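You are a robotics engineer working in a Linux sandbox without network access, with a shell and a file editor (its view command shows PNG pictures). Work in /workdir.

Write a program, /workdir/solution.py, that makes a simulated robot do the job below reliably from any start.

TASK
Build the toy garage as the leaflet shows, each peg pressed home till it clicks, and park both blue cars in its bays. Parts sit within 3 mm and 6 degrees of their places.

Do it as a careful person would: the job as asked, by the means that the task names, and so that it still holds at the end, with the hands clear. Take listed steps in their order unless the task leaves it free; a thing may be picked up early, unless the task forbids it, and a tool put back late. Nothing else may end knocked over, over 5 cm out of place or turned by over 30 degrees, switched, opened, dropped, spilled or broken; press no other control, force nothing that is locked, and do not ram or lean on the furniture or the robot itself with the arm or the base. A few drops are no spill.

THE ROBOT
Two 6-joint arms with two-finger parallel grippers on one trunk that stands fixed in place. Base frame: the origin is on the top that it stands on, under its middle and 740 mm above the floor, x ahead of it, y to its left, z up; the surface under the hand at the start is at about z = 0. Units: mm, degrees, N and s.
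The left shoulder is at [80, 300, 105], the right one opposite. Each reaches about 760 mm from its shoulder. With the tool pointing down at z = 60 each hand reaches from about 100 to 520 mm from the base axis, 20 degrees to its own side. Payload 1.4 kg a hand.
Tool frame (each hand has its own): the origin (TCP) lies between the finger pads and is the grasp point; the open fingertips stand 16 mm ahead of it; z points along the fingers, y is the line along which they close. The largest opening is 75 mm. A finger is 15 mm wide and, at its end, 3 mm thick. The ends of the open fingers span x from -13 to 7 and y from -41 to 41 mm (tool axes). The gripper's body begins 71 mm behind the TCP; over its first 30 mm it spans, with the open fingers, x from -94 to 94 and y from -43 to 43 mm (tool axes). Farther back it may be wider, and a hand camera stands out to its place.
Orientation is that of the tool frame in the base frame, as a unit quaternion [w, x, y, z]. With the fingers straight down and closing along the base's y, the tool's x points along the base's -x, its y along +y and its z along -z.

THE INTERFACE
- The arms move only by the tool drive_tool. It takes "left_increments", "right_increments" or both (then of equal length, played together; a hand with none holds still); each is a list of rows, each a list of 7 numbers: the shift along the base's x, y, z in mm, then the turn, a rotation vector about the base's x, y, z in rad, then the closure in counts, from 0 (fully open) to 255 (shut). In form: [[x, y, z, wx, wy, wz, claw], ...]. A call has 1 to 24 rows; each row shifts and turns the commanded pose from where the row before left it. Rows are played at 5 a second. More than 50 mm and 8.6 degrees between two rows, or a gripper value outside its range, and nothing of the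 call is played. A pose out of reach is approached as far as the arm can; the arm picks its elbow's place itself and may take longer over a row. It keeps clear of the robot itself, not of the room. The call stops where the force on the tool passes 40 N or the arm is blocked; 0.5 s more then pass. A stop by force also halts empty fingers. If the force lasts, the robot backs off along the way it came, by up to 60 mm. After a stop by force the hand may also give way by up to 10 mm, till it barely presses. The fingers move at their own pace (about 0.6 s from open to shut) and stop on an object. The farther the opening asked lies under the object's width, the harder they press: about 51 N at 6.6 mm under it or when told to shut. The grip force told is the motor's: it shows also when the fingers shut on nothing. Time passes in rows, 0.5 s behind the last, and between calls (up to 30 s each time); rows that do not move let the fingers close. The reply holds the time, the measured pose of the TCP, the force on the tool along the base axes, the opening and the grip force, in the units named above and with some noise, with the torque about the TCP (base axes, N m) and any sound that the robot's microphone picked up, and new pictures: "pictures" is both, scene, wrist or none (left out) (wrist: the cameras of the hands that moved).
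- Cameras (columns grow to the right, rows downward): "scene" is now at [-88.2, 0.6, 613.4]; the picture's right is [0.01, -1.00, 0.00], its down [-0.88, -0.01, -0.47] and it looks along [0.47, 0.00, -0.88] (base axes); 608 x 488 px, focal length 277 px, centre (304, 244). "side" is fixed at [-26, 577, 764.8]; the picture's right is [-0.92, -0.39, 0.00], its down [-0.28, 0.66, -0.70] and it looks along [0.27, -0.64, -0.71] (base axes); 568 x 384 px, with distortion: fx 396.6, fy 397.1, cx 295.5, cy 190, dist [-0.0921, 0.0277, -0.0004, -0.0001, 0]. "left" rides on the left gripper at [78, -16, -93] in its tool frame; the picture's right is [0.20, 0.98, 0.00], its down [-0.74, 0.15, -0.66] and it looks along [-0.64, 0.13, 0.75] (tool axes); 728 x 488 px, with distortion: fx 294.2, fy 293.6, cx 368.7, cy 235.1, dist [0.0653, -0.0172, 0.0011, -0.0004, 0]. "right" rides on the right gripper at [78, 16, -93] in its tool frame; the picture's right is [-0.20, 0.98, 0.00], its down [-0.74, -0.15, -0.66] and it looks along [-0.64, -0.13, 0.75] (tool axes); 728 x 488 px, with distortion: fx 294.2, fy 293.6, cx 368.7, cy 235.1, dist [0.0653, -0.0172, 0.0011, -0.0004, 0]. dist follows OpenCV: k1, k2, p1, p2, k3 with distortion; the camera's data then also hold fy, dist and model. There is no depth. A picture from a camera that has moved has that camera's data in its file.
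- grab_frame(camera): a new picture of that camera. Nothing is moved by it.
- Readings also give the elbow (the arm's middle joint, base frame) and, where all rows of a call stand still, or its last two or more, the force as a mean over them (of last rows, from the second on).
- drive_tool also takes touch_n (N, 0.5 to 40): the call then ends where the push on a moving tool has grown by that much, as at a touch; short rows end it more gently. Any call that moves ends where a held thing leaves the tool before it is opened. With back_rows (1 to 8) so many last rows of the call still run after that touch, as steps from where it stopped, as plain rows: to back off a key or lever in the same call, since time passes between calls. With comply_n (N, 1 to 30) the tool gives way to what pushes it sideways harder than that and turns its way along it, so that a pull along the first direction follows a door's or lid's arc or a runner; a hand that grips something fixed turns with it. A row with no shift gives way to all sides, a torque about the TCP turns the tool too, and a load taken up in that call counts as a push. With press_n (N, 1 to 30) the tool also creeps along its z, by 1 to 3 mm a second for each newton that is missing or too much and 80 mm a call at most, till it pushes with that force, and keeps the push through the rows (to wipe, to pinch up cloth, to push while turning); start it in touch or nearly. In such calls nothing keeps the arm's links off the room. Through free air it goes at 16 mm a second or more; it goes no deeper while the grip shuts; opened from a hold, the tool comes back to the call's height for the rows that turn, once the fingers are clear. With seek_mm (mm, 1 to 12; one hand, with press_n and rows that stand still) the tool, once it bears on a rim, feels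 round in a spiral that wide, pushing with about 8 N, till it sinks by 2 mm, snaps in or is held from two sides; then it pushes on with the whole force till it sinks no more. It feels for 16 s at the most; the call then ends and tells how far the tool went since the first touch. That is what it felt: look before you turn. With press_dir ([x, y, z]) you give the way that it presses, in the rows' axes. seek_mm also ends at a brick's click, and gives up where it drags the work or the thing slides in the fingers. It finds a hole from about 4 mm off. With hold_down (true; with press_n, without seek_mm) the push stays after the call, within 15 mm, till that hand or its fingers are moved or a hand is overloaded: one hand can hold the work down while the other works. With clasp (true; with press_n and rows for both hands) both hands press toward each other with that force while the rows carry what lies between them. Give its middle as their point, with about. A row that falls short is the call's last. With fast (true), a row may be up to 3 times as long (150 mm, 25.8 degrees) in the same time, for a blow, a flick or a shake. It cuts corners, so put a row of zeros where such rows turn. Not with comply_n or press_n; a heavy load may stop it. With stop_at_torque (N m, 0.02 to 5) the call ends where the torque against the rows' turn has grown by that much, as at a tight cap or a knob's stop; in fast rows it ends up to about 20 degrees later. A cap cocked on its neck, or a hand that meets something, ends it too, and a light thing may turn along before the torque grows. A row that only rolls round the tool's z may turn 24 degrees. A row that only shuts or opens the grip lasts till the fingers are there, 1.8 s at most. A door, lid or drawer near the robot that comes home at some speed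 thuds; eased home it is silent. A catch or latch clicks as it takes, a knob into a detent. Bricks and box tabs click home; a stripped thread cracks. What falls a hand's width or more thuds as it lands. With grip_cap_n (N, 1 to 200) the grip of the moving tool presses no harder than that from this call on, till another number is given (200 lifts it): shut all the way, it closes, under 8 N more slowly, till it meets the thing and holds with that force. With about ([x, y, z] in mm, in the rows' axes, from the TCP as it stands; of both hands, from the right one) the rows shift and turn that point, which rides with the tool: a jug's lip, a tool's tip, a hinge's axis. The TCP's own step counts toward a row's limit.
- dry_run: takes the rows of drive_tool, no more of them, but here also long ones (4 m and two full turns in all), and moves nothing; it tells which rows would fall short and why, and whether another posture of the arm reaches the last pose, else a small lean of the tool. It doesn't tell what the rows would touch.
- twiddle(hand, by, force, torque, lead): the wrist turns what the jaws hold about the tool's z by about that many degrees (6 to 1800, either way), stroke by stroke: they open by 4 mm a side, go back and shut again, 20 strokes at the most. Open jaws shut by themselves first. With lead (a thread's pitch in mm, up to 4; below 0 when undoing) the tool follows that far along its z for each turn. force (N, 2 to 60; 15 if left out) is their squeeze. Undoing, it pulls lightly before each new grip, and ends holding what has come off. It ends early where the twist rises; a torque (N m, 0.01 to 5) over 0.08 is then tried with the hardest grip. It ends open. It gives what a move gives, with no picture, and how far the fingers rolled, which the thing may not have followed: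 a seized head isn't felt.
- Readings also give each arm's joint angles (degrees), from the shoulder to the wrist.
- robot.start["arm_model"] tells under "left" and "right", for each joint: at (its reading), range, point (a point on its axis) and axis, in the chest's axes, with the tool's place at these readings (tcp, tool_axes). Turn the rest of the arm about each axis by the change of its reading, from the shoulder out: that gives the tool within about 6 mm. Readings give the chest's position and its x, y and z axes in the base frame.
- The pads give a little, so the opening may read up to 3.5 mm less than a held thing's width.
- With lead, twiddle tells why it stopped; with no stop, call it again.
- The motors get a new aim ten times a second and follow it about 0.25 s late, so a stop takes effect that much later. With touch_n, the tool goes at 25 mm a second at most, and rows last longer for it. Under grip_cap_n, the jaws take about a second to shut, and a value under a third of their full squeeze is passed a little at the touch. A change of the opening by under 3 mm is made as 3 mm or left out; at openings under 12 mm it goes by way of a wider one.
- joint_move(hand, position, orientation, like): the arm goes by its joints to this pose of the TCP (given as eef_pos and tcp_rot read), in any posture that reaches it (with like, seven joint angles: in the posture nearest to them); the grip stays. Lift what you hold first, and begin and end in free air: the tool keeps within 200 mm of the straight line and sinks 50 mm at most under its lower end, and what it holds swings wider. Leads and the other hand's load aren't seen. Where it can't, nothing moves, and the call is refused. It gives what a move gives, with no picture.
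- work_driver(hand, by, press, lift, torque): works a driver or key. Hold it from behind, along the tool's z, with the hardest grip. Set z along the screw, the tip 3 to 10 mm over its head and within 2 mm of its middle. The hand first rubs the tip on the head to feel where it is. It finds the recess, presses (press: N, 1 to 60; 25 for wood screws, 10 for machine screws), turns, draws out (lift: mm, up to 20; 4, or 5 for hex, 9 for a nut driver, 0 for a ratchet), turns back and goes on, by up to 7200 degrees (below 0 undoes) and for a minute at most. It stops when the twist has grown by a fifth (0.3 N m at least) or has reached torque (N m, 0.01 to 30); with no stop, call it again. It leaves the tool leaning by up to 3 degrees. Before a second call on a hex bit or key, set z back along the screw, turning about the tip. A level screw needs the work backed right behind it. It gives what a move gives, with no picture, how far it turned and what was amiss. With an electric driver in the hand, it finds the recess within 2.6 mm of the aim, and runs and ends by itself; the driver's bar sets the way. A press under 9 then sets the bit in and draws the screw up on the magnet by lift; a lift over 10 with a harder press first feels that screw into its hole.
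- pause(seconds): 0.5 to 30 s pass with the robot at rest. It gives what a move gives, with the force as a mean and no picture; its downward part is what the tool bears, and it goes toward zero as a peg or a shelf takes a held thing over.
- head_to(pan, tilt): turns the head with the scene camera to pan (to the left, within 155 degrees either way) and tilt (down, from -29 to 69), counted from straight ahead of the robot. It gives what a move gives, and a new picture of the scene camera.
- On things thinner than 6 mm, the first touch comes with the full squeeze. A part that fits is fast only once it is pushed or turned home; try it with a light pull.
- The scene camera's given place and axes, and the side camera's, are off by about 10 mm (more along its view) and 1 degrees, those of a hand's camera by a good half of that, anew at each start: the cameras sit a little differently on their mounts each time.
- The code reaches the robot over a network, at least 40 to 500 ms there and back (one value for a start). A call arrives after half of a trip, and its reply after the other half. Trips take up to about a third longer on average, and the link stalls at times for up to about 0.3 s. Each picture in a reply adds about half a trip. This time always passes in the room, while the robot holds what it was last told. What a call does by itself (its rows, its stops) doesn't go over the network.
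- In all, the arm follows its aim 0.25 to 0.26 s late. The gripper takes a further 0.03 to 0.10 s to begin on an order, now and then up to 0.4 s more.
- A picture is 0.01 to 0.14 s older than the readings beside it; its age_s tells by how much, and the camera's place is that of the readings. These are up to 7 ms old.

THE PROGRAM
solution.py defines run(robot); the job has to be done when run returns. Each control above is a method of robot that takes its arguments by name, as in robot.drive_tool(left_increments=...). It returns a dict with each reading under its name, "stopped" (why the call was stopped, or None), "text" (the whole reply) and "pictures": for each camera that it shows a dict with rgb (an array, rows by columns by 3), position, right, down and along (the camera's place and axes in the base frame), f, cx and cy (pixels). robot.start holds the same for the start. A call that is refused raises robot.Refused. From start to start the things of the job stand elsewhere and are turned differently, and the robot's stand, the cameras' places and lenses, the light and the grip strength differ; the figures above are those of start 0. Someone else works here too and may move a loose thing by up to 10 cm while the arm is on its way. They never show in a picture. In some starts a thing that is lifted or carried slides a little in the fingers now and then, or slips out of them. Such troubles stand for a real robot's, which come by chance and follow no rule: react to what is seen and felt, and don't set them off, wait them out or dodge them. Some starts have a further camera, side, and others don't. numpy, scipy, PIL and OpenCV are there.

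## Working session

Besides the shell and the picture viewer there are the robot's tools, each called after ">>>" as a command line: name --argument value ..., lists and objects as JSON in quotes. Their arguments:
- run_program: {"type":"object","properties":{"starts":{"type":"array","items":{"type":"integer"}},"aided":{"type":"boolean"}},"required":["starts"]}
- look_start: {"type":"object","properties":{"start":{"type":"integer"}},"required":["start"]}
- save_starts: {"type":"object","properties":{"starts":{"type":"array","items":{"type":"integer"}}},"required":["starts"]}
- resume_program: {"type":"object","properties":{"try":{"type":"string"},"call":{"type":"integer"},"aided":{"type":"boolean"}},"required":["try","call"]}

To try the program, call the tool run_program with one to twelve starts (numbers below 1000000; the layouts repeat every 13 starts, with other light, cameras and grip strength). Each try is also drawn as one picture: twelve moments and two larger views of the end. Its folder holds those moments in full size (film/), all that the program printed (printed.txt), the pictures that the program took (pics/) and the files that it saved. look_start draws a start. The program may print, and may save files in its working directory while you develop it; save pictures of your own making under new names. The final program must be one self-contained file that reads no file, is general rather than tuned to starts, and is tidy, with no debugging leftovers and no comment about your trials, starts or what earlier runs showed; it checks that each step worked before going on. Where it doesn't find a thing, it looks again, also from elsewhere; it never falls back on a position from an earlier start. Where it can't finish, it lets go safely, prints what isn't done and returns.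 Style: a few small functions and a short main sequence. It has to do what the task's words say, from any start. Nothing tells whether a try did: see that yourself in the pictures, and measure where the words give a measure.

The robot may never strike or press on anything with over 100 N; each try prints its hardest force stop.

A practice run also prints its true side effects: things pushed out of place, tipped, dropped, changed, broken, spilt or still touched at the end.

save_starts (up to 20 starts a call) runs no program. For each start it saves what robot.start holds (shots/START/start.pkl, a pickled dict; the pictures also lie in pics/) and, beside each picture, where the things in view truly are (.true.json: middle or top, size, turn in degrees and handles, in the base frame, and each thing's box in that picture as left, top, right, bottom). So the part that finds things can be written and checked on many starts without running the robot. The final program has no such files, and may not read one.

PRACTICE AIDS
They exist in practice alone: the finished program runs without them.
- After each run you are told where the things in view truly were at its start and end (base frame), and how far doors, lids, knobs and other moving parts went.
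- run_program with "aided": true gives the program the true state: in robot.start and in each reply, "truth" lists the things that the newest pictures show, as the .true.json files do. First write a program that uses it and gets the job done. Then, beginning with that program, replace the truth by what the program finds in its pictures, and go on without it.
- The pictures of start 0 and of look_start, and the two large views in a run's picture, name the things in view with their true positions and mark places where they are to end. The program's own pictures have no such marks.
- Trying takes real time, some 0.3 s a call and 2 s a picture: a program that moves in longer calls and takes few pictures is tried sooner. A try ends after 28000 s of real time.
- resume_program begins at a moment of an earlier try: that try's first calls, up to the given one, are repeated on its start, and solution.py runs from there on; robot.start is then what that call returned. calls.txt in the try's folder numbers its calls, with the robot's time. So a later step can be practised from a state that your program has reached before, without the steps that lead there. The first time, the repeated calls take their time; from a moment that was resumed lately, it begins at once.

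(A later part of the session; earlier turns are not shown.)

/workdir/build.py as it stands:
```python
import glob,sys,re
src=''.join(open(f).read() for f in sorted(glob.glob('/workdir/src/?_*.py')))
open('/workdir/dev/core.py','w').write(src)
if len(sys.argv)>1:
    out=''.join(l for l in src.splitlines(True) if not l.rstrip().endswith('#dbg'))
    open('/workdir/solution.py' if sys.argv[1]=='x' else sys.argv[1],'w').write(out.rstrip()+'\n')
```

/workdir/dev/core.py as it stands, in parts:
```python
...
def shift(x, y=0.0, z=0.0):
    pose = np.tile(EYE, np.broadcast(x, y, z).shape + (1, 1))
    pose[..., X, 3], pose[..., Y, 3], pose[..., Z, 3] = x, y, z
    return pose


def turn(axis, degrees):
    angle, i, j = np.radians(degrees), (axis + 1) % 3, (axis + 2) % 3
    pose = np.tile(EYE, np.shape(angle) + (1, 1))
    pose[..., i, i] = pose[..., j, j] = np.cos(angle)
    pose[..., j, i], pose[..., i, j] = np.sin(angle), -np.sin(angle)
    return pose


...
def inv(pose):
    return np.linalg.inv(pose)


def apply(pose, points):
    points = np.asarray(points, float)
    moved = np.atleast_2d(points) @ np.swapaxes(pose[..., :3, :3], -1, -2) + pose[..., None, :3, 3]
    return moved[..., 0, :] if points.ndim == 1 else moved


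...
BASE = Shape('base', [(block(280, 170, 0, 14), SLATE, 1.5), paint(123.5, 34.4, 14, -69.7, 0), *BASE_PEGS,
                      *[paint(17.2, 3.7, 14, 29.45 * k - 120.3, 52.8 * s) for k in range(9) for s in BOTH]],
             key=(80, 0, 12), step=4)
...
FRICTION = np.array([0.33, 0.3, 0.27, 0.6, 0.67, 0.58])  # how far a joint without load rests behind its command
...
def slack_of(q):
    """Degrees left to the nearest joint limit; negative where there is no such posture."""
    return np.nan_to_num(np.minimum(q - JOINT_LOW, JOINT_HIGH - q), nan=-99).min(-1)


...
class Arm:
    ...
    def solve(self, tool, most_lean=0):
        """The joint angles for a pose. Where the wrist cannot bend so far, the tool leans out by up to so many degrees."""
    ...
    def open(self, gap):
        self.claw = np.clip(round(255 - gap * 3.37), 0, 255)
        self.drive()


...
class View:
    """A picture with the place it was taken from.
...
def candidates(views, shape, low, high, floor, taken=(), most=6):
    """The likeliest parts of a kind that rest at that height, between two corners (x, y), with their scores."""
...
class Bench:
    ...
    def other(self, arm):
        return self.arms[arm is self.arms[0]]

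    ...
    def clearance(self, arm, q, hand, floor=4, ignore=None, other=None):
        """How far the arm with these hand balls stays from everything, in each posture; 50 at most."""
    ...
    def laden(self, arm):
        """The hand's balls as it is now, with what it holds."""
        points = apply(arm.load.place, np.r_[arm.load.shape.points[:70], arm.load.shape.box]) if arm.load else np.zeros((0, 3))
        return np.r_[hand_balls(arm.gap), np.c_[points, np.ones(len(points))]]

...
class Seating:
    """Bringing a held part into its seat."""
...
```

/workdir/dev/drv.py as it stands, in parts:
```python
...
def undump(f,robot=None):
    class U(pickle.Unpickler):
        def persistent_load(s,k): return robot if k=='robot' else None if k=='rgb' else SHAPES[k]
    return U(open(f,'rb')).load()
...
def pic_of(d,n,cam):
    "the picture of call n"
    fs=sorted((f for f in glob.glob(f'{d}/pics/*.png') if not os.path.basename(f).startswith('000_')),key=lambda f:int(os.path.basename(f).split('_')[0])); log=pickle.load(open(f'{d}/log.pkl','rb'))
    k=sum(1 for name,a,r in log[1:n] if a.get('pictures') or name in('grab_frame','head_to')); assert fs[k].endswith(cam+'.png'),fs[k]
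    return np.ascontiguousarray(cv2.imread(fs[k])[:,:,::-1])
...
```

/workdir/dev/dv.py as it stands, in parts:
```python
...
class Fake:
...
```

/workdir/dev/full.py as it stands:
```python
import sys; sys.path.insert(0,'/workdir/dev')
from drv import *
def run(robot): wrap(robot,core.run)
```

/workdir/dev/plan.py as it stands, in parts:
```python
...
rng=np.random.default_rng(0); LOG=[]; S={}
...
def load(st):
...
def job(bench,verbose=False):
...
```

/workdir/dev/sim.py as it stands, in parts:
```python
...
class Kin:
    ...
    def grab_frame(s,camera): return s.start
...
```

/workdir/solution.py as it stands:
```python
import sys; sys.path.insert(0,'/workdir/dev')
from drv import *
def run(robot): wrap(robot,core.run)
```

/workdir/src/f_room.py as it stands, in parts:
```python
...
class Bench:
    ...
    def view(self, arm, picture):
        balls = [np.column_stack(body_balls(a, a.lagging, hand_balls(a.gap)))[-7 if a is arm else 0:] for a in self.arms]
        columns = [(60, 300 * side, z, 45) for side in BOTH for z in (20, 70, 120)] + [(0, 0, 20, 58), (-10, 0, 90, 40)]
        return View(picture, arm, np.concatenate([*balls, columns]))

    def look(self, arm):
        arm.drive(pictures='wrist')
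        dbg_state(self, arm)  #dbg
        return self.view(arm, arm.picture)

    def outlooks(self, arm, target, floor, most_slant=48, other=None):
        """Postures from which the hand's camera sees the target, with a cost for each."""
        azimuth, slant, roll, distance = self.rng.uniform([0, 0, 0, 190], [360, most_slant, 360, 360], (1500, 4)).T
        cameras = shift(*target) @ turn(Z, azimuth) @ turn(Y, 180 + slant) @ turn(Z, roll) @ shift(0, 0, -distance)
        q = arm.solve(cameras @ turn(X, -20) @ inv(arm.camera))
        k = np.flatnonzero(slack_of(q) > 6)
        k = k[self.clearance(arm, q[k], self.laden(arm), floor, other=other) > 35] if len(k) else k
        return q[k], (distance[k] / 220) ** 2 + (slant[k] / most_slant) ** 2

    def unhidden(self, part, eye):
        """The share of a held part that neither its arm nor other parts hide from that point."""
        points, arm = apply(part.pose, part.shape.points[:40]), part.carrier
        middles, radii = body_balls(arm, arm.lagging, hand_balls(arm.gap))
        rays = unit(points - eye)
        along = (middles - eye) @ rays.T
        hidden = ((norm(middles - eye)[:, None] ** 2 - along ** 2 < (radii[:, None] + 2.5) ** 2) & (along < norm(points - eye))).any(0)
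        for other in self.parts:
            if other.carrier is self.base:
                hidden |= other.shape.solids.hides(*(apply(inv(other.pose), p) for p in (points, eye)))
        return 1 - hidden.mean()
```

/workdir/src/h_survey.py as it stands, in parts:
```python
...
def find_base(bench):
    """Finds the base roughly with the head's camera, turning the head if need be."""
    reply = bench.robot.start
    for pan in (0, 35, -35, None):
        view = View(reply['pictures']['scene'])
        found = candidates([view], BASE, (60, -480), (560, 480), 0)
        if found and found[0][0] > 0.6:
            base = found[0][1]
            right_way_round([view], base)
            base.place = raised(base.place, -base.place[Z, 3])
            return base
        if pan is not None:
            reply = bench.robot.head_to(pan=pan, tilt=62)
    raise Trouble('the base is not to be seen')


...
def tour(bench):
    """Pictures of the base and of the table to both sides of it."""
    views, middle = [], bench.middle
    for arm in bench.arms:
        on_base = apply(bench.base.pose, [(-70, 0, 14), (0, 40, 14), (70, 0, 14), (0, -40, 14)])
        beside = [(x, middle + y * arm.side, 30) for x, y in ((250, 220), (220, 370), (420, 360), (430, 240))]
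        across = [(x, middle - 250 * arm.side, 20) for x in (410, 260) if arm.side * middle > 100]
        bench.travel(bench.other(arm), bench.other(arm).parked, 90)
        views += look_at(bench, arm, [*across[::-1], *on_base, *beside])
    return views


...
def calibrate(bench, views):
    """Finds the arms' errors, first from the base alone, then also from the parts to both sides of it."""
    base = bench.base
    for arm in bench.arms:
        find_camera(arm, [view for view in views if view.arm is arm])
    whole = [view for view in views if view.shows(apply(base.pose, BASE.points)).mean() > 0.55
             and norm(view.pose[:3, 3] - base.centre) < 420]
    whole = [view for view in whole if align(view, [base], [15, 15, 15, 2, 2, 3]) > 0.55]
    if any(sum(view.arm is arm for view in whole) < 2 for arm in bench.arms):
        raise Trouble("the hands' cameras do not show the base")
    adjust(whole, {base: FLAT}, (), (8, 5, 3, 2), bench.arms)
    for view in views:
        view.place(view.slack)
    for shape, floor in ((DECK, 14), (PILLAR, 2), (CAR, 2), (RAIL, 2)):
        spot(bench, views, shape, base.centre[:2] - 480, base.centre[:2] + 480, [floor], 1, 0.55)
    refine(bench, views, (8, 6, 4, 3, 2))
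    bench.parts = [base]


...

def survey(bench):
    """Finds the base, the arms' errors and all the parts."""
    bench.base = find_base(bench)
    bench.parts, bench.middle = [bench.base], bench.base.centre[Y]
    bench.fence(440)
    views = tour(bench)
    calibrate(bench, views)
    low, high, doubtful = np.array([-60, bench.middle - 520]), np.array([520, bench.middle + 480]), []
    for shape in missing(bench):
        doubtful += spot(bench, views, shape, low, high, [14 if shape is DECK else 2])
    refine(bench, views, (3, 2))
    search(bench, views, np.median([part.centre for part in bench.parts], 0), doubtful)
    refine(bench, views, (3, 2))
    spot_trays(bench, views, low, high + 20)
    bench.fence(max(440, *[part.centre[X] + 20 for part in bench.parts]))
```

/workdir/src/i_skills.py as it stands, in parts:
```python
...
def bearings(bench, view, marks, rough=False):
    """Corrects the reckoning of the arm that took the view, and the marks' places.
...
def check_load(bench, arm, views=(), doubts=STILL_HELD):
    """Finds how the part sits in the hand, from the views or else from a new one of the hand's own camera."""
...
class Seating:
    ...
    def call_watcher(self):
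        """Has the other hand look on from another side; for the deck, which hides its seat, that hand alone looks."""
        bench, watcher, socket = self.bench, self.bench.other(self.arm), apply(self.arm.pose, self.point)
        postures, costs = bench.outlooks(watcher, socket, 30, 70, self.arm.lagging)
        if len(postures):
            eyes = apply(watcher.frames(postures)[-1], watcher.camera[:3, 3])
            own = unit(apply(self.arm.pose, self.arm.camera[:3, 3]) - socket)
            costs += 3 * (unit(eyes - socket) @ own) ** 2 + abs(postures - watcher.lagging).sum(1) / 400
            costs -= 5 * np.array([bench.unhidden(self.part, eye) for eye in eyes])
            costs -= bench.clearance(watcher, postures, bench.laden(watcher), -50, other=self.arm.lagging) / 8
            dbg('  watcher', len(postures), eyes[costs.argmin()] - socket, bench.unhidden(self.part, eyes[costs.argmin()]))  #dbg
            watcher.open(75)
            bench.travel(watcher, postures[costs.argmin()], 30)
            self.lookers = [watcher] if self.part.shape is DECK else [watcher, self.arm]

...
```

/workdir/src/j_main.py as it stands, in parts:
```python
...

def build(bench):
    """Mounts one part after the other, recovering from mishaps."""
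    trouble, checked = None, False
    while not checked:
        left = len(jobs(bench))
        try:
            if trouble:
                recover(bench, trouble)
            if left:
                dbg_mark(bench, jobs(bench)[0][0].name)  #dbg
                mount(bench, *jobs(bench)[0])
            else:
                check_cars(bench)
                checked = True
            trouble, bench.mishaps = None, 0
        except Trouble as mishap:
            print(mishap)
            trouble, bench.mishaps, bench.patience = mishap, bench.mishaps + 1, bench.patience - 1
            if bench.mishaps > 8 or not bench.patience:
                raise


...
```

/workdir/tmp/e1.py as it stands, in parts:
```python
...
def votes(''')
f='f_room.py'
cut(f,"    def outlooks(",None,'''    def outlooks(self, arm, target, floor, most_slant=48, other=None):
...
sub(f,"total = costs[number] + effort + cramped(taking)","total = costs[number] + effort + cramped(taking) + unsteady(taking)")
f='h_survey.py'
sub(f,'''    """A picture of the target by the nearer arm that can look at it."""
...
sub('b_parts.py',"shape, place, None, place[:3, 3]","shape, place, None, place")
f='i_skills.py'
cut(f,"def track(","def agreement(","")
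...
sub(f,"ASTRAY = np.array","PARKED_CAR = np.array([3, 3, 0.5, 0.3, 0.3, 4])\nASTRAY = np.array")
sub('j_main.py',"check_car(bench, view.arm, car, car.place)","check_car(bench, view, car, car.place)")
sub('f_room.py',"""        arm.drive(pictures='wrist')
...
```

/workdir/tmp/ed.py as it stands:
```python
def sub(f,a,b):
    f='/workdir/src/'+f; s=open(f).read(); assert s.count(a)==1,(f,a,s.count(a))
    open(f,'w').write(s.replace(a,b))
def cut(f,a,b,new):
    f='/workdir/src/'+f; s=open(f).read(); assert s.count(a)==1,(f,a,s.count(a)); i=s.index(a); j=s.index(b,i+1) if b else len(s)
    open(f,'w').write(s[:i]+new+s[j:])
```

```bash
cd /workdir/dev; cat > ../tmp/k.py <<'E'
import sys; sys.path.insert(0,'/workdir/dev')
from plan import *
import plan
orig=Seating.call_watcher
def cw(s):
    b=s.bench; arm=b.other(s.arm); target=apply(s.arm.pose,s.point); N=12000
    azimuth, slant, roll, distance,pan,tilt = b.rng.uniform([0, 0, 0, 190,-25,-30], [360, 75, 360, 400,25,-5], (N, 6)).T
    cameras = shift(*target) @ turn(Z, azimuth) @ turn(Y, 180 + slant) @ turn(Z, roll) @ shift(0, 0, -distance)
    t=time.time(); q = arm.solve(cameras @ turn(Y,pan)@turn(X, tilt) @ inv(arm.camera)); k=np.flatnonzero(slack_of(q)>6)
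    c=b.clearance(arm,q[k],b.laden(arm),30,other=s.arm.lagging); c2=b.clearance(arm,q[k],b.laden(arm),30)
    print('   target',target,'holder',s.arm.name,s.arm.lagging,'reach',len(k),'clear',[(c>t).sum() for t in (15,25,35)],[(c2>t).sum() for t in (15,25,35)], 'dist',np.percentile(distance[k][c>35],[0,50,100]) if (c>35).any() else '', 'gap',arm.gap,time.time()-t)
    j=np.argsort(-c)[:4]
    for i in j: print('     ',c[i],q[k[i]],cameras[k[i],:3,3]-target,pan[k[i]].round(),tilt[k[i]].round())
    orig(s)
Seating.call_watcher=cw
core.STEPS[3:]=[]
for st in (0,5,9):
    bench=load(st); plan.rng=np.random.default_rng(0); bench.rng=np.random.default_rng(0)
    print(st,job(bench))
E
python ../tmp/k.py
```

```text
   target [213.65 -49.69 124.  ] holder left [-51.84  20.57  77.95  83.43 -13.44 -91.76] reach 496 clear [np.int64(169), np.int64(96), np.int64(53)] [np.int64(429), np.int64(379), np.int64(317)] dist [203.63 265.94 350.2 ] gap 31 0.11728072166442871
      50.0 [119.83 -43.5  127.29  77.32 -38.7  -59.98] [ -53.97 -171.19  168.3 ] 9.0 -26.0
      50.0 [ 74.79 -36.8  101.55  78.86   4.16 -15.51] [-130.08 -217.61  153.37] 18.0 -19.0
      50.0 [114.94 -44.59 113.4   77.88 -44.13  89.68] [-260.58 -115.7   133.18] 8.0 -15.0
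      50.0 [ 46.47 -21.02  78.15  77.49   7.71  84.1 ] [-121.02  -17.94  315.95] 24.0 -17.0
0 pum:1r pumH:2l pil:1r pil:0r pil:1r pil:1r dec:0l(w4 1.0)
   target [369.21 201.73 124.  ] holder right [ 76.01  42.81  64.51  20.19 -66.9   37.68] reach 620 clear [np.int64(118), np.int64(82), np.int64(53)] [np.int64(579), np.int64(536), np.int64(463)] dist [194.99 263.42 398.61] gap 23 0.15469765663146973
      50.0 [ 10.47   0.27  81.02  76.98 -20.42 -95.03] [ 21.11  22.9  261.57] -22.0 -17.0
      50.0 [  7.53   1.32  89.49  66.69 -19.69 -78.19] [  4.01   1.93 208.79] -24.0 -21.0
      50.0 [-15.37 -10.22  73.35  77.3   -9.72 -79.95] [-122.48  -89.67  306.01] -21.0 -8.0
      50.0 [ 18.98   6.44  93.3   67.86 -47.31 -62.15] [-15.39  66.16 218.83] -22.0 -14.0
5 pumH:1l pumH:2l pil:3l pil:3l pil:5r pilH:3l decH:1r
   target [279.47 -73.83 124.05] holder left [-69.61  31.55  61.92  83.95  13.26  98.56] reach 665 clear [np.int64(49), np.int64(22), np.int64(9)] [np.int64(562), np.int64(485), np.int64(410)] dist [234.66 298.8  340.67] gap 31 0.16300725936889648
      50.0 [-34.22 -52.04 118.78  75.57  63.84 -87.5 ] [-126.65 -289.69  100.28] -23.0 -30.0
      50.0 [-39.96  -7.28 141.46  76.81  77.35  71.58] [   6.47 -304.87  151.88] 18.0 -9.0
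      44.00788116455078 [-5.47 -5.57 99.2  71.7  46.97 78.91] [  47.96 -124.27  267.46] 23.0 -19.0
      42.01183319091797 [ -9.55 -22.34 100.21  78.03  45.56 -90.97] [ -28.55 -307.15  132.08] -18.0 -20.0
9 pum:1r pumH:2l pil:1r pil:2r pil:0r pil:1r dec:1l
```

```bash
cd /workdir; cat > tmp/e2.py <<'E'
from ed import *
cut('f_room.py','    def outlooks(','    def unhidden(','''    def outlooks(self, arm, target, floor, other=None):
        """Postures from which the hand's camera sees the target, with a cost for each.

        Beside the other arm in a given posture there is less choice, so that slanting views count too.
        """
        most_slant, askance, count, room = (48, 0, 1500, 35) if other is None else (72, 1, 12000, 28)
        azimuth, slant, roll, distance, pan, tilt = self.rng.uniform(
            [0, 0, 0, 190, -22, -10], [360, most_slant, 360, 360, 22, 14], (count, 6)).T
        cameras = shift(*target) @ turn(Z, azimuth) @ turn(Y, 180 + slant) @ turn(Z, roll) @ shift(0, 0, -distance)
        q = arm.solve(cameras @ turn(Y, askance * pan) @ turn(X, askance * tilt - 20) @ inv(arm.camera))
        k = np.flatnonzero(slack_of(q) > 6)
        k = k[self.clearance(arm, q[k], self.laden(arm), floor, other=other) > room] if len(k) else k
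        return q[k], (distance[k] / 220) ** 2 + (slant[k] / most_slant) ** 2 + askance * (pan[k] / 25) ** 2

''')
sub('i_skills.py',"bench.outlooks(watcher, socket, 30, 70, self.arm.lagging)","bench.outlooks(watcher, socket, 30, self.arm.lagging)")
E
cd tmp; python e2.py; cd ..; python build.py; cd dev; cat > ../tmp/k.py <<'E'
import sys; sys.path.insert(0,'/workdir/dev')
from drv import *
d='/workdir/runs/022_start13'
fs=sorted(glob.glob(d+'/s0*.pkl'))
print(len(fs))
for f in fs[3::9]:
    n=int(f[-8:-4])
    bench,name,rough,marks=undump(f,Fake(None)); arm=bench.arms[name=='right']
    for a in bench.arms: a.__dict__.pop('friction',0); a.rubbing=FRICTION
    try: arm.picture['rgb']=pic_of(d,n,name)
    except AssertionError as e: print('pic',n); continue
    bench.look=lambda a:bench.view(a,a.picture)
    t=time.time(); v=bench.look(arm); found=bearings(bench,v,marks or [],bool(rough))
    print(n,name,rough,{p.shape.name:np.round(x,2).tolist() for p,x in found.items()},np.array(v.slack))
    if arm.load:
        try: check_load(bench,arm,[v])
        except Trouble as e: print(e)
    print('   t',round(time.time()-t,2))
E
python ../tmp/k.py
```

```text
106
75 right True {'base': [0.96, 199.0]} [0 0 0 0 0 0]
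      track pump [0.82 0.74 0.74 0.74 0.75] [-0.19 -0.16  0.21 -0.74  0.17  0.04]
   t 0.22
131 left True {'base': [0.95, 154.0], 'pump': [1.0, 28.0]} [0 0 0 0 0 0]
      track pump [0.87 0.81 0.8  0.81 0.78] [-0.19  0.04  0.21 -0.07  0.07 -0.16]
   t 0.23
210 right True {'pillar': [0.88, 117.0], 'lamp': [0.94, 100.0], 'tray': [0.83, 48.0]} [0 0 0 0 0 0]
   t 0.38
264 right False {'base': [0.72, 178.0], 'pump': [0.85, 13.0]} [0 0 0 0 0 0]
      track pillar [0.79 0.73 0.76 0.73 0.35] [ 0.25  0.25 -0.23 -0.8   0.11 -0.41]
   t 0.12
342 left False {'deck': [0.68, 216.0], 'tray': [0.77, 26.0]} [0 0 0 0 0 0]
   t 0.16
392 left False {'base': [0.93, 27.0], 'pillar': [0.78, 9.0], 'pump': [0.0, 0.0]} [0 0 0 0 0 0]
      track ramp [0.83 0.8  0.62 0.54 0.35] [ 0.22  0.3  -1.13 -0.03  0.34 -0.18]
   t 0.15
459 right True {'deck': [0.75, 199.0], 'sign': [1.0, 15.0]} [0 0 0 0 0 0]
      track lamp [0.86 0.8  0.8  0.8  0.8 ] [-0.01 -0.07  0.01 -0.62  0.08  0.03]
   t 0.26
524 right False {} [0 0 0 0 0 0]
      track car [0.79 0.72 0.72 0.73 0.72] [-0.22 -0.05 -0.04  0.42  1.11  0.73]
   t 0.12
570 right True {'deck': [0.61, 193.0], 'car': [0.8, 204.0]} [0 0 0 0 0 0]
   t 0.16
618 right False {} [0 0 0 0 0 0]
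      track railing [0.8  0.77 0.78 0.77 0.64] [ 0.   -0.19  0.13 -0.18 -0.7  -0.77]
   t 0.12
679 left False {'base': [0.98, 51.0], 'deck': [0.69, 102.0], 'pillar': [0.0, 0.0], 'car': [0.8, 99.0], 'sign': [1.0, 3.0], 'railing': [0.96, 153.0], 'pump': [0.0, 0.0], 'lamp': [0.4, 42.0]} [0 0 0 0 0 0]
   t 0.7
721 right False {'deck': [0.54, 98.0], 'car': [0.83, 143.0], 'sign': [0.95, 62.0], 'railing': [0.63, 145.0], 'lamp': [0.98, 48.0]} [0 0 0 0 0 0]
      track car [0.75 0.67 0.67 0.68 0.59] [ 0.03  0.09 -0.04  0.64  0.28  0.05]
   t 0.62
```

```bash
cd /workdir; cat > tmp/e3.py <<'E'
from ed import *
cut('h_survey.py','''    reply = bench.robot.start
''','''        found = candidates([view], BASE''','''    for pan in (0, 35, -35):
        view = View(bench.robot.head_to(pan=pan, tilt=62)['pictures']['scene'])
''')
sub('h_survey.py','''        if pan is not None:
            reply = bench.robot.head_to(pan=pan, tilt=62)
''','')
sub('h_survey.py','''    base = bench.base
    for arm in bench.arms:
        find_camera''','''    base = bench.base
    for arm in bench.arms:
        find_camera''')
sub('h_survey.py','''    bench.base = find_base(bench)
''','''    for arm in bench.arms:
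        arm.errors = np.zeros(18)
    bench.base = find_base(bench)
''')
sub('j_main.py','''def build(bench):''','''def look_round(bench):
    """Surveys the table, a second and a third time if need be."""
    for _ in range(2):
        try:
            return survey(bench)
        except Trouble as mishap:
            print(mishap)
    return survey(bench)


def build(bench):''')
sub('j_main.py','''        survey(bench)
        build(bench)''','''        look_round(bench)
        build(bench)''')
E
cd tmp; python e3.py; cd ..; python build.py; sed -n 1,16p src/h_survey.py; cp dev/full.py solution.py; python - <<'E'
import pickle,glob
for s in (0,1,6,11):
    r=pickle.load(open(f'/workdir/shots/{s}/start.pkl','rb')); print(r['head pan, tilt'])
E
free -m
```

```text
# ---------------------------------------------------------------- looking round

def find_base(bench):
    """Finds the base roughly with the head's camera, turning the head if need be."""
    for pan in (0, 35, -35):
        view = View(bench.robot.head_to(pan=pan, tilt=62)['pictures']['scene'])
        found = candidates([view], BASE, (60, -480), (560, 480), 0)
        if found and found[0][0] > 0.6:
            base = found[0][1]
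            right_way_round([view], base)
            base.place = raised(base.place, -base.place[Z, 3])
            return base
    raise Trouble('the base is not to be seen')


def look_at(bench, arm, targets, earlier=(), floor=90):
[0.5, 61.7]
[16.1, 60.6]
[27.2, 67.8]
[-29.4, 48.9]
               total        used        free      shared  buff/cache   available
Mem:            3984         366        3512          13         337        3617
Swap:              0           0           0
```

```bash
cd /workdir; cat > tmp/e3.py <<'E'
from ed import *
sub('h_survey.py','''    for pan in (0, 35, -35):
        view = View(bench.robot.head_to(pan=pan, tilt=62)['pictures']['scene'])
''','''    for pan in (None, 0, 35, -35):
        reply = bench.robot.grab_frame(camera='scene') if pan is None else bench.robot.head_to(pan=pan, tilt=62)
        view = View(reply['pictures']['scene'])
''')
E
cd tmp; python e3.py; cd ..; python build.py; cp dev/full.py solution.py
```

```text
(no output)
```

>>> run_program --starts '[14,15,16,17,18,19,21,22,24,25]' --aided true

```text
start 14: the program ran to its end; ended at 1598 s after 932 calls; force stops 0; side effects: none; picture: runs/023_start14/film.png
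truly, at the start (base frame, mm): garage base middle [321.0, 208.0, 12.0], turned -162.0 degrees; parking deck middle [386.0, 450.0, 25.0], turned -177.0 degrees; mini coupe middle [240.0, -50.0, 17.0], turned -90.0 degrees; mini coupe middle [142.0, -171.0, 13.0], turned 89.0 degrees; fuel pump middle [389.0, -128.0, 12.0], turned 115.0 degrees; fuel pump middle [380.0, 33.0, 11.0], turned -90.0 degrees; pillar middle [465.0, -18.0, 45.0], turned -90.0 degrees; pillar middle [465.0, -76.0, 45.0], turned -90.0 degrees; pillar middle [465.0, -134.0, 45.0], turned -90.0 degrees; pillar middle [465.0, -192.0, 45.0], turned -90.0 degrees; garage ramp middle [255.0, 489.0, 45.0], turned -90.0 degrees; lamp post middle [400.0, -18.0, 38.0], turned -90.0 degrees; lamp post middle [400.0, -76.0, 38.0], turned -90.0 degrees; parking sign middle [330.0, -192.0, 36.0], turned -90.0 degrees; railing middle [325.0, -41.0, 9.0], turned 12.0 degrees; railing middle [251.0, -164.0, 9.0], turned 155.0 degrees
truly, at the end (base frame, mm): garage base middle [321.0, 208.0, 12.0], turned -162.0 degrees; parking deck middle [379.0, 227.0, 95.0], turned -162.0 degrees; mini coupe middle [367.0, 259.0, 103.0], turned -162.0 degrees; mini coupe middle [389.0, 194.0, 103.0], turned -163.0 degrees; fuel pump middle [402.0, 235.0, 37.0], turned -162.0 degrees; fuel pump middle [356.0, 220.0, 37.0], turned 18.0 degrees; pillar middle [458.0, 182.0, 55.0], turned -162.0 degrees; pillar middle [415.0, 311.0, 55.0], turned -162.0 degrees; pillar middle [342.0, 144.0, 55.0], turned 19.0 degrees; pillar middle [300.0, 273.0, 55.0], turned 108.0 degrees; garage ramp middle [248.0, 184.0, 55.0], turned -161.0 degrees; lamp post middle [450.0, 208.0, 124.0], turned -72.0 degrees; lamp post middle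 [425.0, 285.0, 124.0], turned -162.0 degrees; parking sign middle [437.0, 246.0, 122.0], turned -162.0 degrees; railing middle [356.0, 295.0, 102.0], turned -161.0 degrees; railing middle [401.0, 159.0, 102.0], turned -162.0 degrees

start 15: the program ran to its end; ended at 2104 s after 1195 calls; force stops 0; side effects: none; picture: runs/023_start15/film.png
truly, at the start (base frame, mm): garage base middle [393.0, 190.0, 12.0], turned -98.0 degrees; parking deck middle [400.0, 490.0, 25.0], turned -90.0 degrees; mini coupe middle [240.0, -50.0, 17.0], turned -90.0 degrees; mini coupe middle [263.0, -195.0, 17.0], turned -32.0 degrees; fuel pump middle [385.0, -121.0, 12.0], turned -178.0 degrees; fuel pump middle [412.0, -214.0, 13.0], turned 94.0 degrees; pillar middle [465.0, -18.0, 45.0], turned -90.0 degrees; pillar middle [465.0, -76.0, 45.0], turned -90.0 degrees; pillar middle [465.0, -134.0, 45.0], turned -90.0 degrees; pillar middle [465.0, -192.0, 45.0], turned -90.0 degrees; garage ramp middle [252.0, 516.0, 28.0], turned -77.0 degrees; lamp post middle [400.0, -18.0, 38.0], turned -90.0 degrees; lamp post middle [400.0, -76.0, 38.0], turned -90.0 degrees; parking sign middle [330.0, -192.0, 36.0], turned -90.0 degrees; railing middle [202.0, 40.0, 5.0], turned -1.0 degrees; railing middle [220.0, -126.0, 9.0], turned 100.0 degrees
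truly, at the end (base frame, mm): garage base middle [393.0, 191.0, 12.0], turned -98.0 degrees; parking deck middle [401.0, 251.0, 95.0], turned -98.0 degrees; mini coupe middle [436.0, 246.0, 103.0], turned -98.0 degrees; mini coupe middle [369.0, 253.0, 103.0], turned -100.0 degrees; fuel pump middle [406.0, 275.0, 37.0], turned 81.0 degrees; fuel pump middle [399.0, 228.0, 37.0], turned -99.0 degrees; pillar middle [478.0, 302.0, 55.0], turned 81.0 degrees; pillar middle [460.0, 181.0, 55.0], turned -9.0 degrees; pillar middle [344.0, 322.0, 55.0], turned 80.0 degrees; pillar middle [326.0, 201.0, 55.0], turned 80.0 degrees; garage ramp middle [382.0, 115.0, 55.0], turned -98.0 degrees; lamp post middle [451.0, 306.0, 124.0], turned -9.0 degrees; lamp post middle [370.0, 318.0, 124.0], turned -8.0 degrees; parking sign middle [410.0, 312.0, 122.0], turned -99.0 degrees; railing middle [472.0, 240.0, 102.0], turned 82.0 degrees; railing middle [330.0, 261.0, 102.0], turned 82.0 degrees

start 16: the program ran to its end; ended at 1879 s after 1273 calls; force stops 0; side effects: none; picture: runs/023_start16/film.png
truly, at the start (base frame, mm): garage base middle [322.0, 212.0, 12.0], turned -16.0 degrees; parking deck middle [378.0, 489.0, 25.0], turned -90.0 degrees; mini coupe middle [221.0, -19.0, 17.0], turned -102.0 degrees; mini coupe middle [240.0, -155.0, 17.0], turned -90.0 degrees; fuel pump middle [391.0, -142.0, 12.0], turned -166.0 degrees; fuel pump middle [400.0, -192.0, 27.0], turned -90.0 degrees; pillar middle [465.0, -18.0, 45.0], turned -90.0 degrees; pillar middle [465.0, -76.0, 45.0], turned -90.0 degrees; pillar middle [465.0, -134.0, 45.0], turned -90.0 degrees; pillar middle [465.0, -192.0, 45.0], turned -90.0 degrees; garage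 ramp middle [233.0, 489.0, 45.0], turned -90.0 degrees; lamp post middle [400.0, -18.0, 38.0], turned -90.0 degrees; lamp post middle [400.0, -76.0, 38.0], turned -90.0 degrees; parking sign middle [330.0, -192.0, 36.0], turned -90.0 degrees; railing middle [330.0, -12.0, 9.0], turned 162.0 degrees; railing middle [295.0, -129.0, 9.0], turned 93.0 degrees
truly, at the end (base frame, mm): garage base middle [316.0, 219.0, 12.0], turned -17.0 degrees; parking deck middle [258.0, 237.0, 95.0], turned -17.0 degrees; mini coupe middle [221.0, -19.0, 17.0], turned -102.0 degrees; mini coupe middle [240.0, -155.0, 17.0], turned -90.0 degrees; fuel pump middle [281.0, 229.0, 37.0], turned 163.0 degrees; fuel pump middle [235.0, 243.0, 37.0], turned -17.0 degrees; pillar middle [336.0, 284.0, 55.0], turned -18.0 degrees; pillar middle [297.0, 153.0, 55.0], turned -107.0 degrees; pillar middle [220.0, 319.0, 55.0], turned 73.0 degrees; pillar middle [180.0, 189.0, 55.0], turned -107.0 degrees; garage ramp middle [390.0, 196.0, 55.0], turned -16.0 degrees; lamp post middle [211.0, 294.0, 124.0], turned -18.0 degrees; lamp post middle [410.0, -26.0, 38.0], turned -149.0 degrees; parking sign middle [199.0, 255.0, 122.0], turned -17.0 degrees; railing middle [330.0, -12.0, 9.0], turned 162.0 degrees; railing middle [295.0, -129.0, 9.0], turned 93.0 degrees

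start 17: the program ran to its end; ended at 1638 s after 1015 calls; force stops 0; side effects: none; picture: runs/023_start17/film.png
truly, at the start (base frame, mm): garage base middle [302.0, 201.0, 12.0], turned -90.0 degrees; parking deck middle [379.0, 479.0, 25.0], turned -90.0 degrees; mini coupe middle [240.0, -50.0, 17.0], turned -90.0 degrees; mini coupe middle [287.0, -126.0, 17.0], turned -93.0 degrees; fuel pump middle [363.0, -5.0, 12.0], turned 68.0 degrees; fuel pump middle [369.0, -116.0, 12.0], turned 88.0 degrees; pillar middle [465.0, -18.0, 45.0], turned -90.0 degrees; pillar middle [465.0, -76.0, 45.0], turned -90.0 degrees; pillar middle [465.0, -134.0, 45.0], turned -90.0 degrees; pillar middle [465.0, -192.0, 45.0], turned -90.0 degrees; garage ramp middle [234.0, 479.0, 45.0], turned -90.0 degrees; lamp post middle [400.0, -18.0, 38.0], turned -90.0 degrees; lamp post middle [400.0, -76.0, 38.0], turned -90.0 degrees; parking sign middle [330.0, -192.0, 36.0], turned -90.0 degrees; railing middle [335.0, -96.0, 9.0], turned 85.0 degrees; railing middle [66.0, -144.0, 5.0], turned 70.0 degrees
truly, at the end (base frame, mm): garage base middle [300.0, 201.0, 12.0], turned -89.0 degrees; parking deck middle [299.0, 261.0, 95.0], turned -89.0 degrees; mini coupe middle [334.0, 261.0, 103.0], turned -90.0 degrees; mini coupe middle [266.0, 261.0, 103.0], turned -90.0 degrees; fuel pump middle [300.0, 238.0, 37.0], turned 91.0 degrees; fuel pump middle [300.0, 286.0, 37.0], turned -89.0 degrees; pillar middle [368.0, 201.0, 55.0], turned -178.0 degrees; pillar middle [367.0, 323.0, 55.0], turned -180.0 degrees; pillar middle [232.0, 200.0, 55.0], turned 180.0 degrees; pillar middle [231.0, 322.0, 55.0], turned 90.0 degrees; garage ramp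 middle [301.0, 124.0, 55.0], turned -89.0 degrees; lamp post middle [340.0, 323.0, 124.0], turned 1.0 degrees; lamp post middle [258.0, 323.0, 124.0], turned 0.0 degrees; parking sign middle [299.0, 323.0, 122.0], turned -89.0 degrees; railing middle [227.0, 260.0, 102.0], turned 91.0 degrees; railing middle [371.0, 262.0, 102.0], turned 91.0 degrees

start 18: the program ran to its end; ended at 2760 s after 1569 calls; force stops 0; side effects: none; picture: runs/023_start18/film.png
truly, at the start (base frame, mm): garage base middle [311.0, 198.0, 12.0], turned -176.0 degrees; parking deck middle [384.0, 490.0, 25.0], turned 83.0 degrees; mini coupe middle [240.0, -50.0, 17.0], turned -90.0 degrees; mini coupe middle [246.0, -187.0, 17.0], turned 11.0 degrees; fuel pump middle [277.0, 41.0, 8.0], turned -106.0 degrees; fuel pump middle [315.0, -155.0, 12.0], turned -86.0 degrees; pillar middle [465.0, -18.0, 45.0], turned -90.0 degrees; pillar middle [465.0, -76.0, 45.0], turned -90.0 degrees; pillar middle [465.0, -134.0, 45.0], turned -90.0 degrees; pillar middle [465.0, -192.0, 45.0], turned -90.0 degrees; garage ramp middle [228.0, 510.0, 45.0], turned -85.0 degrees; lamp post middle [400.0, -18.0, 38.0], turned -90.0 degrees; lamp post middle [400.0, -76.0, 38.0], turned -90.0 degrees; parking sign middle [330.0, -192.0, 36.0], turned -90.0 degrees; railing middle [342.0, -70.0, 16.0], turned -90.0 degrees; railing middle [294.0, -70.0, 16.0], turned -90.0 degrees
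truly, at the end (base frame, mm): garage base middle [311.0, 199.0, 12.0], turned -176.0 degrees; parking deck middle [371.0, 203.0, 95.0], turned -176.0 degrees; mini coupe middle [373.0, 169.0, 103.0], turned -177.0 degrees; mini coupe middle [369.0, 236.0, 103.0], turned -177.0 degrees; fuel pump middle [348.0, 202.0, 37.0], turned 4.0 degrees; fuel pump middle [396.0, 205.0, 37.0], turned 4.0 degrees; pillar middle [437.0, 139.0, 55.0], turned -176.0 degrees; pillar middle [428.0, 275.0, 55.0], turned -86.0 degrees; pillar middle [316.0, 131.0, 55.0], turned -86.0 degrees; pillar middle [307.0, 267.0, 55.0], turned -86.0 degrees; garage ramp middle [235.0, 194.0, 55.0], turned -176.0 degrees; lamp post middle [436.0, 166.0, 124.0], turned -86.0 degrees; lamp post middle [431.0, 248.0, 124.0], turned -86.0 degrees; parking sign middle [433.0, 207.0, 122.0], turned -176.0 degrees; railing middle [376.0, 131.0, 102.0], turned 3.0 degrees; railing middle [367.0, 275.0, 102.0], turned 4.0 degrees

start 19: the program ran to its end; ended at 2022 s after 1234 calls; force stops 0; side effects: none; picture: runs/023_start19/film.png
truly, at the start (base frame, mm): garage base middle [297.0, 262.0, 12.0], turned -95.0 degrees; parking deck middle [354.0, 547.0, 25.0], turned -7.0 degrees; mini coupe middle [190.0, 0.0, 17.0], turned -90.0 degrees; mini coupe middle [0.0, -114.0, 13.0], turned 8.0 degrees; fuel pump middle [266.0, 52.0, 12.0], turned -81.0 degrees; fuel pump middle [350.0, -142.0, 27.0], turned -90.0 degrees; pillar middle [415.0, 32.0, 45.0], turned -90.0 degrees; pillar middle [415.0, -26.0, 45.0], turned -90.0 degrees; pillar middle [415.0, -84.0, 45.0], turned -90.0 degrees; pillar middle [415.0, -142.0, 45.0], turned -90.0 degrees; garage ramp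 middle [198.0, 586.0, 28.0], turned -87.0 degrees; lamp post middle [350.0, 32.0, 38.0], turned -90.0 degrees; lamp post middle [350.0, -26.0, 38.0], turned -90.0 degrees; parking sign middle [280.0, -142.0, 36.0], turned -90.0 degrees; railing middle [367.0, 101.0, 5.0], turned 14.0 degrees; railing middle [202.0, -107.0, 9.0], turned 114.0 degrees
truly, at the end (base frame, mm): garage base middle [295.0, 261.0, 12.0], turned -95.0 degrees; parking deck middle [301.0, 322.0, 95.0], turned -95.0 degrees; mini coupe middle [268.0, 325.0, 103.0], turned -95.0 degrees; mini coupe middle [336.0, 319.0, 103.0], turned -95.0 degrees; fuel pump middle [298.0, 298.0, 37.0], turned 85.0 degrees; fuel pump middle [303.0, 345.0, 37.0], turned 85.0 degrees; pillar middle [374.0, 377.0, 55.0], turned 85.0 degrees; pillar middle [363.0, 255.0, 55.0], turned -5.0 degrees; pillar middle [238.0, 388.0, 55.0], turned 84.0 degrees; pillar middle [228.0, 267.0, 55.0], turned -95.0 degrees; garage ramp middle [289.0, 185.0, 55.0], turned -94.0 degrees; lamp post middle [266.0, 387.0, 124.0], turned -6.0 degrees; lamp post middle [348.0, 380.0, 124.0], turned -5.0 degrees; parking sign middle [307.0, 384.0, 122.0], turned 84.0 degrees; railing middle [230.0, 328.0, 102.0], turned 85.0 degrees; railing middle [373.0, 316.0, 102.0], turned -95.0 degrees

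start 21: the program ran to its end; ended at 1638 s after 1047 calls; force stops 0; side effects: none; picture: runs/023_start21/film.png
truly, at the start (base frame, mm): garage base middle [297.0, 231.0, 12.0], turned 161.0 degrees; parking deck middle [400.0, 490.0, 25.0], turned -90.0 degrees; mini coupe middle [240.0, -50.0, 17.0], turned -90.0 degrees; mini coupe middle [240.0, -155.0, 17.0], turned -90.0 degrees; fuel pump middle [334.0, -131.0, 12.0], turned 97.0 degrees; fuel pump middle [424.0, 52.0, 8.0], turned -132.0 degrees; pillar middle [465.0, -18.0, 45.0], turned -90.0 degrees; pillar middle [465.0, -76.0, 45.0], turned -90.0 degrees; pillar middle [465.0, -134.0, 45.0], turned -90.0 degrees; pillar middle [465.0, -192.0, 45.0], turned -90.0 degrees; garage ramp middle [260.0, 473.0, 28.0], turned 74.0 degrees; lamp post middle [400.0, -18.0, 38.0], turned -90.0 degrees; lamp post middle [400.0, -76.0, 38.0], turned -90.0 degrees; parking sign middle [330.0, -192.0, 36.0], turned -90.0 degrees; railing middle [199.0, 54.0, 5.0], turned -1.0 degrees; railing middle [142.0, -156.0, 5.0], turned 138.0 degrees
truly, at the end (base frame, mm): garage base middle [297.0, 231.0, 12.0], turned 161.0 degrees; parking deck middle [354.0, 212.0, 95.0], turned 161.0 degrees; mini coupe middle [365.0, 244.0, 103.0], turned 162.0 degrees; mini coupe middle [341.0, 181.0, 103.0], turned 162.0 degrees; fuel pump middle [377.0, 204.0, 37.0], turned 161.0 degrees; fuel pump middle [332.0, 219.0, 37.0], turned -19.0 degrees; pillar middle [434.0, 256.0, 55.0], turned 71.0 degrees; pillar middle [390.0, 127.0, 55.0], turned 161.0 degrees; pillar middle [319.0, 295.0, 55.0], turned 70.0 degrees; pillar middle [274.0, 167.0, 55.0], turned -109.0 degrees; garage ramp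 middle [224.0, 256.0, 55.0], turned 161.0 degrees; lamp post middle [426.0, 231.0, 124.0], turned -19.0 degrees; lamp post middle [399.0, 153.0, 124.0], turned -109.0 degrees; parking sign middle [413.0, 192.0, 122.0], turned -20.0 degrees; railing middle [331.0, 144.0, 102.0], turned 160.0 degrees; railing middle [378.0, 280.0, 102.0], turned 161.0 degrees

start 22: the program ran to its end; ended at 1422 s after 915 calls; force stops 0; side effects: none; picture: runs/023_start22/film.png
truly, at the start (base frame, mm): garage base middle [220.0, -85.0, 12.0], turned -166.0 degrees; parking deck middle [372.0, 169.0, 25.0], turned -93.0 degrees; mini coupe middle [234.0, -312.0, 17.0], turned -151.0 degrees; mini coupe middle [240.0, -455.0, 17.0], turned -90.0 degrees; fuel pump middle [400.0, -434.0, 27.0], turned -90.0 degrees; fuel pump middle [383.0, -481.0, 12.0], turned 35.0 degrees; pillar middle [465.0, -318.0, 45.0], turned -90.0 degrees; pillar middle [465.0, -376.0, 45.0], turned -90.0 degrees; pillar middle [465.0, -434.0, 45.0], turned -90.0 degrees; pillar middle [465.0, -492.0, 45.0], turned -90.0 degrees; garage ramp middle [227.0, 176.0, 45.0], turned -93.0 degrees; lamp post middle [400.0, -318.0, 38.0], turned -90.0 degrees; lamp post middle [400.0, -376.0, 38.0], turned -90.0 degrees; parking sign middle [330.0, -492.0, 36.0], turned -90.0 degrees; railing middle [320.0, -429.0, 9.0], turned -123.0 degrees; railing middle [126.0, -441.0, 5.0], turned 49.0 degrees
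truly, at the end (base frame, mm): garage base middle [219.0, -85.0, 12.0], turned -166.0 degrees; parking deck middle [277.0, -69.0, 95.0], turned -166.0 degrees; mini coupe middle [284.0, -103.0, 103.0], turned -167.0 degrees; mini coupe middle [269.0, -37.0, 103.0], turned -166.0 degrees; fuel pump middle [301.0, -64.0, 37.0], turned 14.0 degrees; fuel pump middle [255.0, -76.0, 37.0], turned 15.0 degrees; pillar middle [320.0, 11.0, 55.0], turned -167.0 degrees; pillar middle [354.0, -121.0, 55.0], turned -166.0 degrees; pillar middle [235.0, -151.0, 55.0], turned 14.0 degrees; pillar middle [202.0, -19.0, 55.0], turned -76.0 degrees; garage ramp middle [144.0, -104.0, 55.0], turned -166.0 degrees; lamp post middle [347.0, -94.0, 124.0], turned 14.0 degrees; lamp post middle [327.0, -14.0, 124.0], turned 104.0 degrees; parking sign middle [337.0, -54.0, 122.0], turned -167.0 degrees; railing middle [295.0, -139.0, 102.0], turned 15.0 degrees; railing middle [260.0, 1.0, 102.0], turned -166.0 degrees

start 24: the program ran to its end; ended at 2505 s after 1433 calls; force stops 0; side effects: garage deck is still touched; picture: runs/023_start24/film.png
truly, at the start (base frame, mm): garage base middle [265.0, -189.0, 12.0], turned 82.0 degrees; parking deck middle [400.0, 90.0, 25.0], turned -90.0 degrees; mini coupe middle [240.0, -450.0, 17.0], turned -90.0 degrees; mini coupe middle [46.0, -577.0, 13.0], turned -137.0 degrees; fuel pump middle [260.0, -362.0, 8.0], turned 91.0 degrees; fuel pump middle [362.0, -535.0, 12.0], turned 145.0 degrees; pillar middle [465.0, -418.0, 45.0], turned -90.0 degrees; pillar middle [465.0, -476.0, 45.0], turned -90.0 degrees; pillar middle [465.0, -534.0, 45.0], turned -90.0 degrees; pillar middle [465.0, -592.0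, 45.0], turned -90.0 degrees; garage ramp middle [243.0, 96.0, 28.0], turned -89.0 degrees; lamp post middle [400.0, -418.0, 38.0], turned -90.0 degrees; lamp post middle [400.0, -476.0, 38.0], turned -90.0 degrees; parking sign middle [330.0, -592.0, 36.0], turned -90.0 degrees; railing middle [360.0, -440.0, 9.0], turned 100.0 degrees; railing middle [127.0, -459.0, 5.0], turned -47.0 degrees
truly, at the end (base frame, mm): garage base middle [285.0, -192.0, 12.0], turned 85.0 degrees; parking deck middle [125.0, 11.0, 32.0], turned 0.0 degrees; mini coupe middle [240.0, -450.0, 17.0], turned -90.0 degrees; mini coupe middle [46.0, -577.0, 13.0], turned -137.0 degrees; fuel pump middle [276.0, -277.0, 37.0], turned 84.0 degrees; fuel pump middle [281.0, -229.0, 37.0], turned -95.0 degrees; pillar middle [352.0, -199.0, 55.0], turned 174.0 degrees; pillar middle [341.0, -320.0, 55.0], turned -6.0 degrees; pillar middle [217.0, -186.0, 55.0], turned -95.0 degrees; pillar middle [205.0, -307.0, 55.0], turned 84.0 degrees; garage ramp middle [244.0, 96.0, 28.0], turned -89.0 degrees; lamp post middle [400.0, -418.0, 38.0], turned -90.0 degrees; lamp post middle [400.0, -476.0, 38.0], turned -90.0 degrees; parking sign middle [330.0, -592.0, 36.0], turned -90.0 degrees; railing middle [360.0, -440.0, 9.0], turned 100.0 degrees; green plug middle [145.0, 557.0, 6.0], turned 0.0 degrees

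start 25: the program ran to its end; ended at 2254 s after 1324 calls; force stops 0; side effects: none; picture: runs/023_start25/film.png
truly, at the start (base frame, mm): garage base middle [308.0, -191.0, 12.0], turned -149.0 degrees; parking deck middle [400.0, 90.0, 25.0], turned -90.0 degrees; mini coupe middle [240.0, -450.0, 17.0], turned -90.0 degrees; mini coupe middle [70.0, -558.0, 13.0], turned 90.0 degrees; fuel pump middle [414.0, -522.0, 12.0], turned 8.0 degrees; fuel pump middle [351.0, -556.0, 12.0], turned 98.0 degrees; pillar middle [465.0, -418.0, 45.0], turned -90.0 degrees; pillar middle [465.0, -476.0, 45.0], turned -90.0 degrees; pillar middle [465.0, -534.0, 45.0], turned -90.0 degrees; pillar middle [465.0, -592.0, 45.0], turned -90.0 degrees; garage ramp middle [255.0, 89.0, 45.0], turned -90.0 degrees; lamp post middle [400.0, -418.0, 38.0], turned -90.0 degrees; lamp post middle [400.0, -476.0, 38.0], turned -90.0 degrees; parking sign middle [330.0, -592.0, 36.0], turned -90.0 degrees; railing middle [342.0, -470.0, 16.0], turned -90.0 degrees; railing middle [227.0, -518.0, 9.0], turned -70.0 degrees
truly, at the end (base frame, mm): garage base middle [314.0, -195.0, 12.0], turned -150.0 degrees; parking deck middle [367.0, -165.0, 95.0], turned -150.0 degrees; mini coupe middle [349.0, -135.0, 103.0], turned -151.0 degrees; mini coupe middle [382.0, -194.0, 103.0], turned -149.0 degrees; fuel pump middle [346.0, -176.0, 37.0], turned -150.0 degrees; fuel pump middle [387.0, -152.0, 37.0], turned 30.0 degrees; pillar middle [453.0, -193.0, 55.0], turned 120.0 degrees; pillar middle [385.0, -75.0, 55.0], turned -150.0 degrees; pillar middle [348.0, -254.0, 55.0], turned 30.0 degrees; pillar middle [280.0, -136.0, 55.0], turned 30.0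 degrees; garage ramp middle [247.0, -233.0, 55.0], turned -150.0 degrees; lamp post middle [400.0, -98.0, 124.0], turned 120.0 degrees; lamp post middle [441.0, -169.0, 124.0], turned 30.0 degrees; parking sign middle [420.0, -134.0, 122.0], turned 30.0 degrees; railing middle [403.0, -227.0, 102.0], turned 30.0 degrees; railing middle [331.0, -102.0, 102.0], turned 30.0 degrees
```

```bash
cd /workdir; for s in 14 15 16 17 18 19 21 22 24 25; do echo "--- $s"; grep -v "^ \|^==\|^pick\|^seat\|^hand over" runs/023_start$s/out.txt | cut -c1-150 | uniq -c; grep "^    \[[0-9]*\] \(left\|right\)" runs/023_start$s/out.txt | grep -v "{'heard': 'snap'}" | cut -c1-200 | head -8; done
```

```text
--- 14
      1 The garage is built and both cars are parked.
      1 cpu 126.742971566 932
--- 15
      1 the left arm cannot reach so far
      3 the left hand does not see what it is to take
      1 the left hand has missed
      2 the left hand does not see what it is to take
      1 a base is not where it was
      1 the base is not to be seen
      1 the right hand has met something
      1 the right arm was stopped: stopped in row 10 (right hand): the held thing left the tool; the commanded pose is now the measured one
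      1 The garage is built and both cars are parked.
      1 cpu 153.588924852 1195
    [984] right stopped in row 10 (right hand): the held thing left the tool {}
--- 16
      4 the deck does not go home
      1 the left hand has met something
      9 the left arm cannot go that way
      1 Giving up: the left arm cannot go that way. Not in place: lamp, car, car, railing, railing
      1 cpu 129.469334144 1273
--- 17
      1 The garage is built and both cars are parked.
      1 cpu 135.425639286 1015
--- 18
      2 the pump does not go home
      1 the pillar does not go home
      1 the left hand has met something
      1 the deck does not go home
      1 a sign is not where it was
      1 the right hand has missed
      1 The garage is built and both cars are parked.
      1 cpu 134.660581624 1569
--- 19
      4 the left hand has missed
      1 the right arm cannot go that way
      1 the lamp does not go home
      2 a car stands askew
      1 The garage is built and both cars are parked.
      1 cpu 141.687542984 1234
--- 21
      1 no free way for the left arm
      1 The garage is built and both cars are parked.
      1 cpu 132.014559319 1047
--- 22
      1 a car stands askew
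      1 The garage is built and both cars are parked.
      1 cpu 115.644104483 915
--- 24
      1 the right hand has met something
      3 the deck does not go home
      1 a deck is not where it was
      5 no deck is to be seen
      1 Giving up: no deck is to be seen. Not in place: deck, ramp, sign, lamp, lamp, car, car, railing, railing
      1 cpu 156.476391313 1433
--- 25
      2 the deck does not go home
      2 the lamp does not go home
      1 a lamp is not where it was
      1 a car stands askew
      1 The garage is built and both cars are parked.
      1 cpu 144.525604874 1324
```

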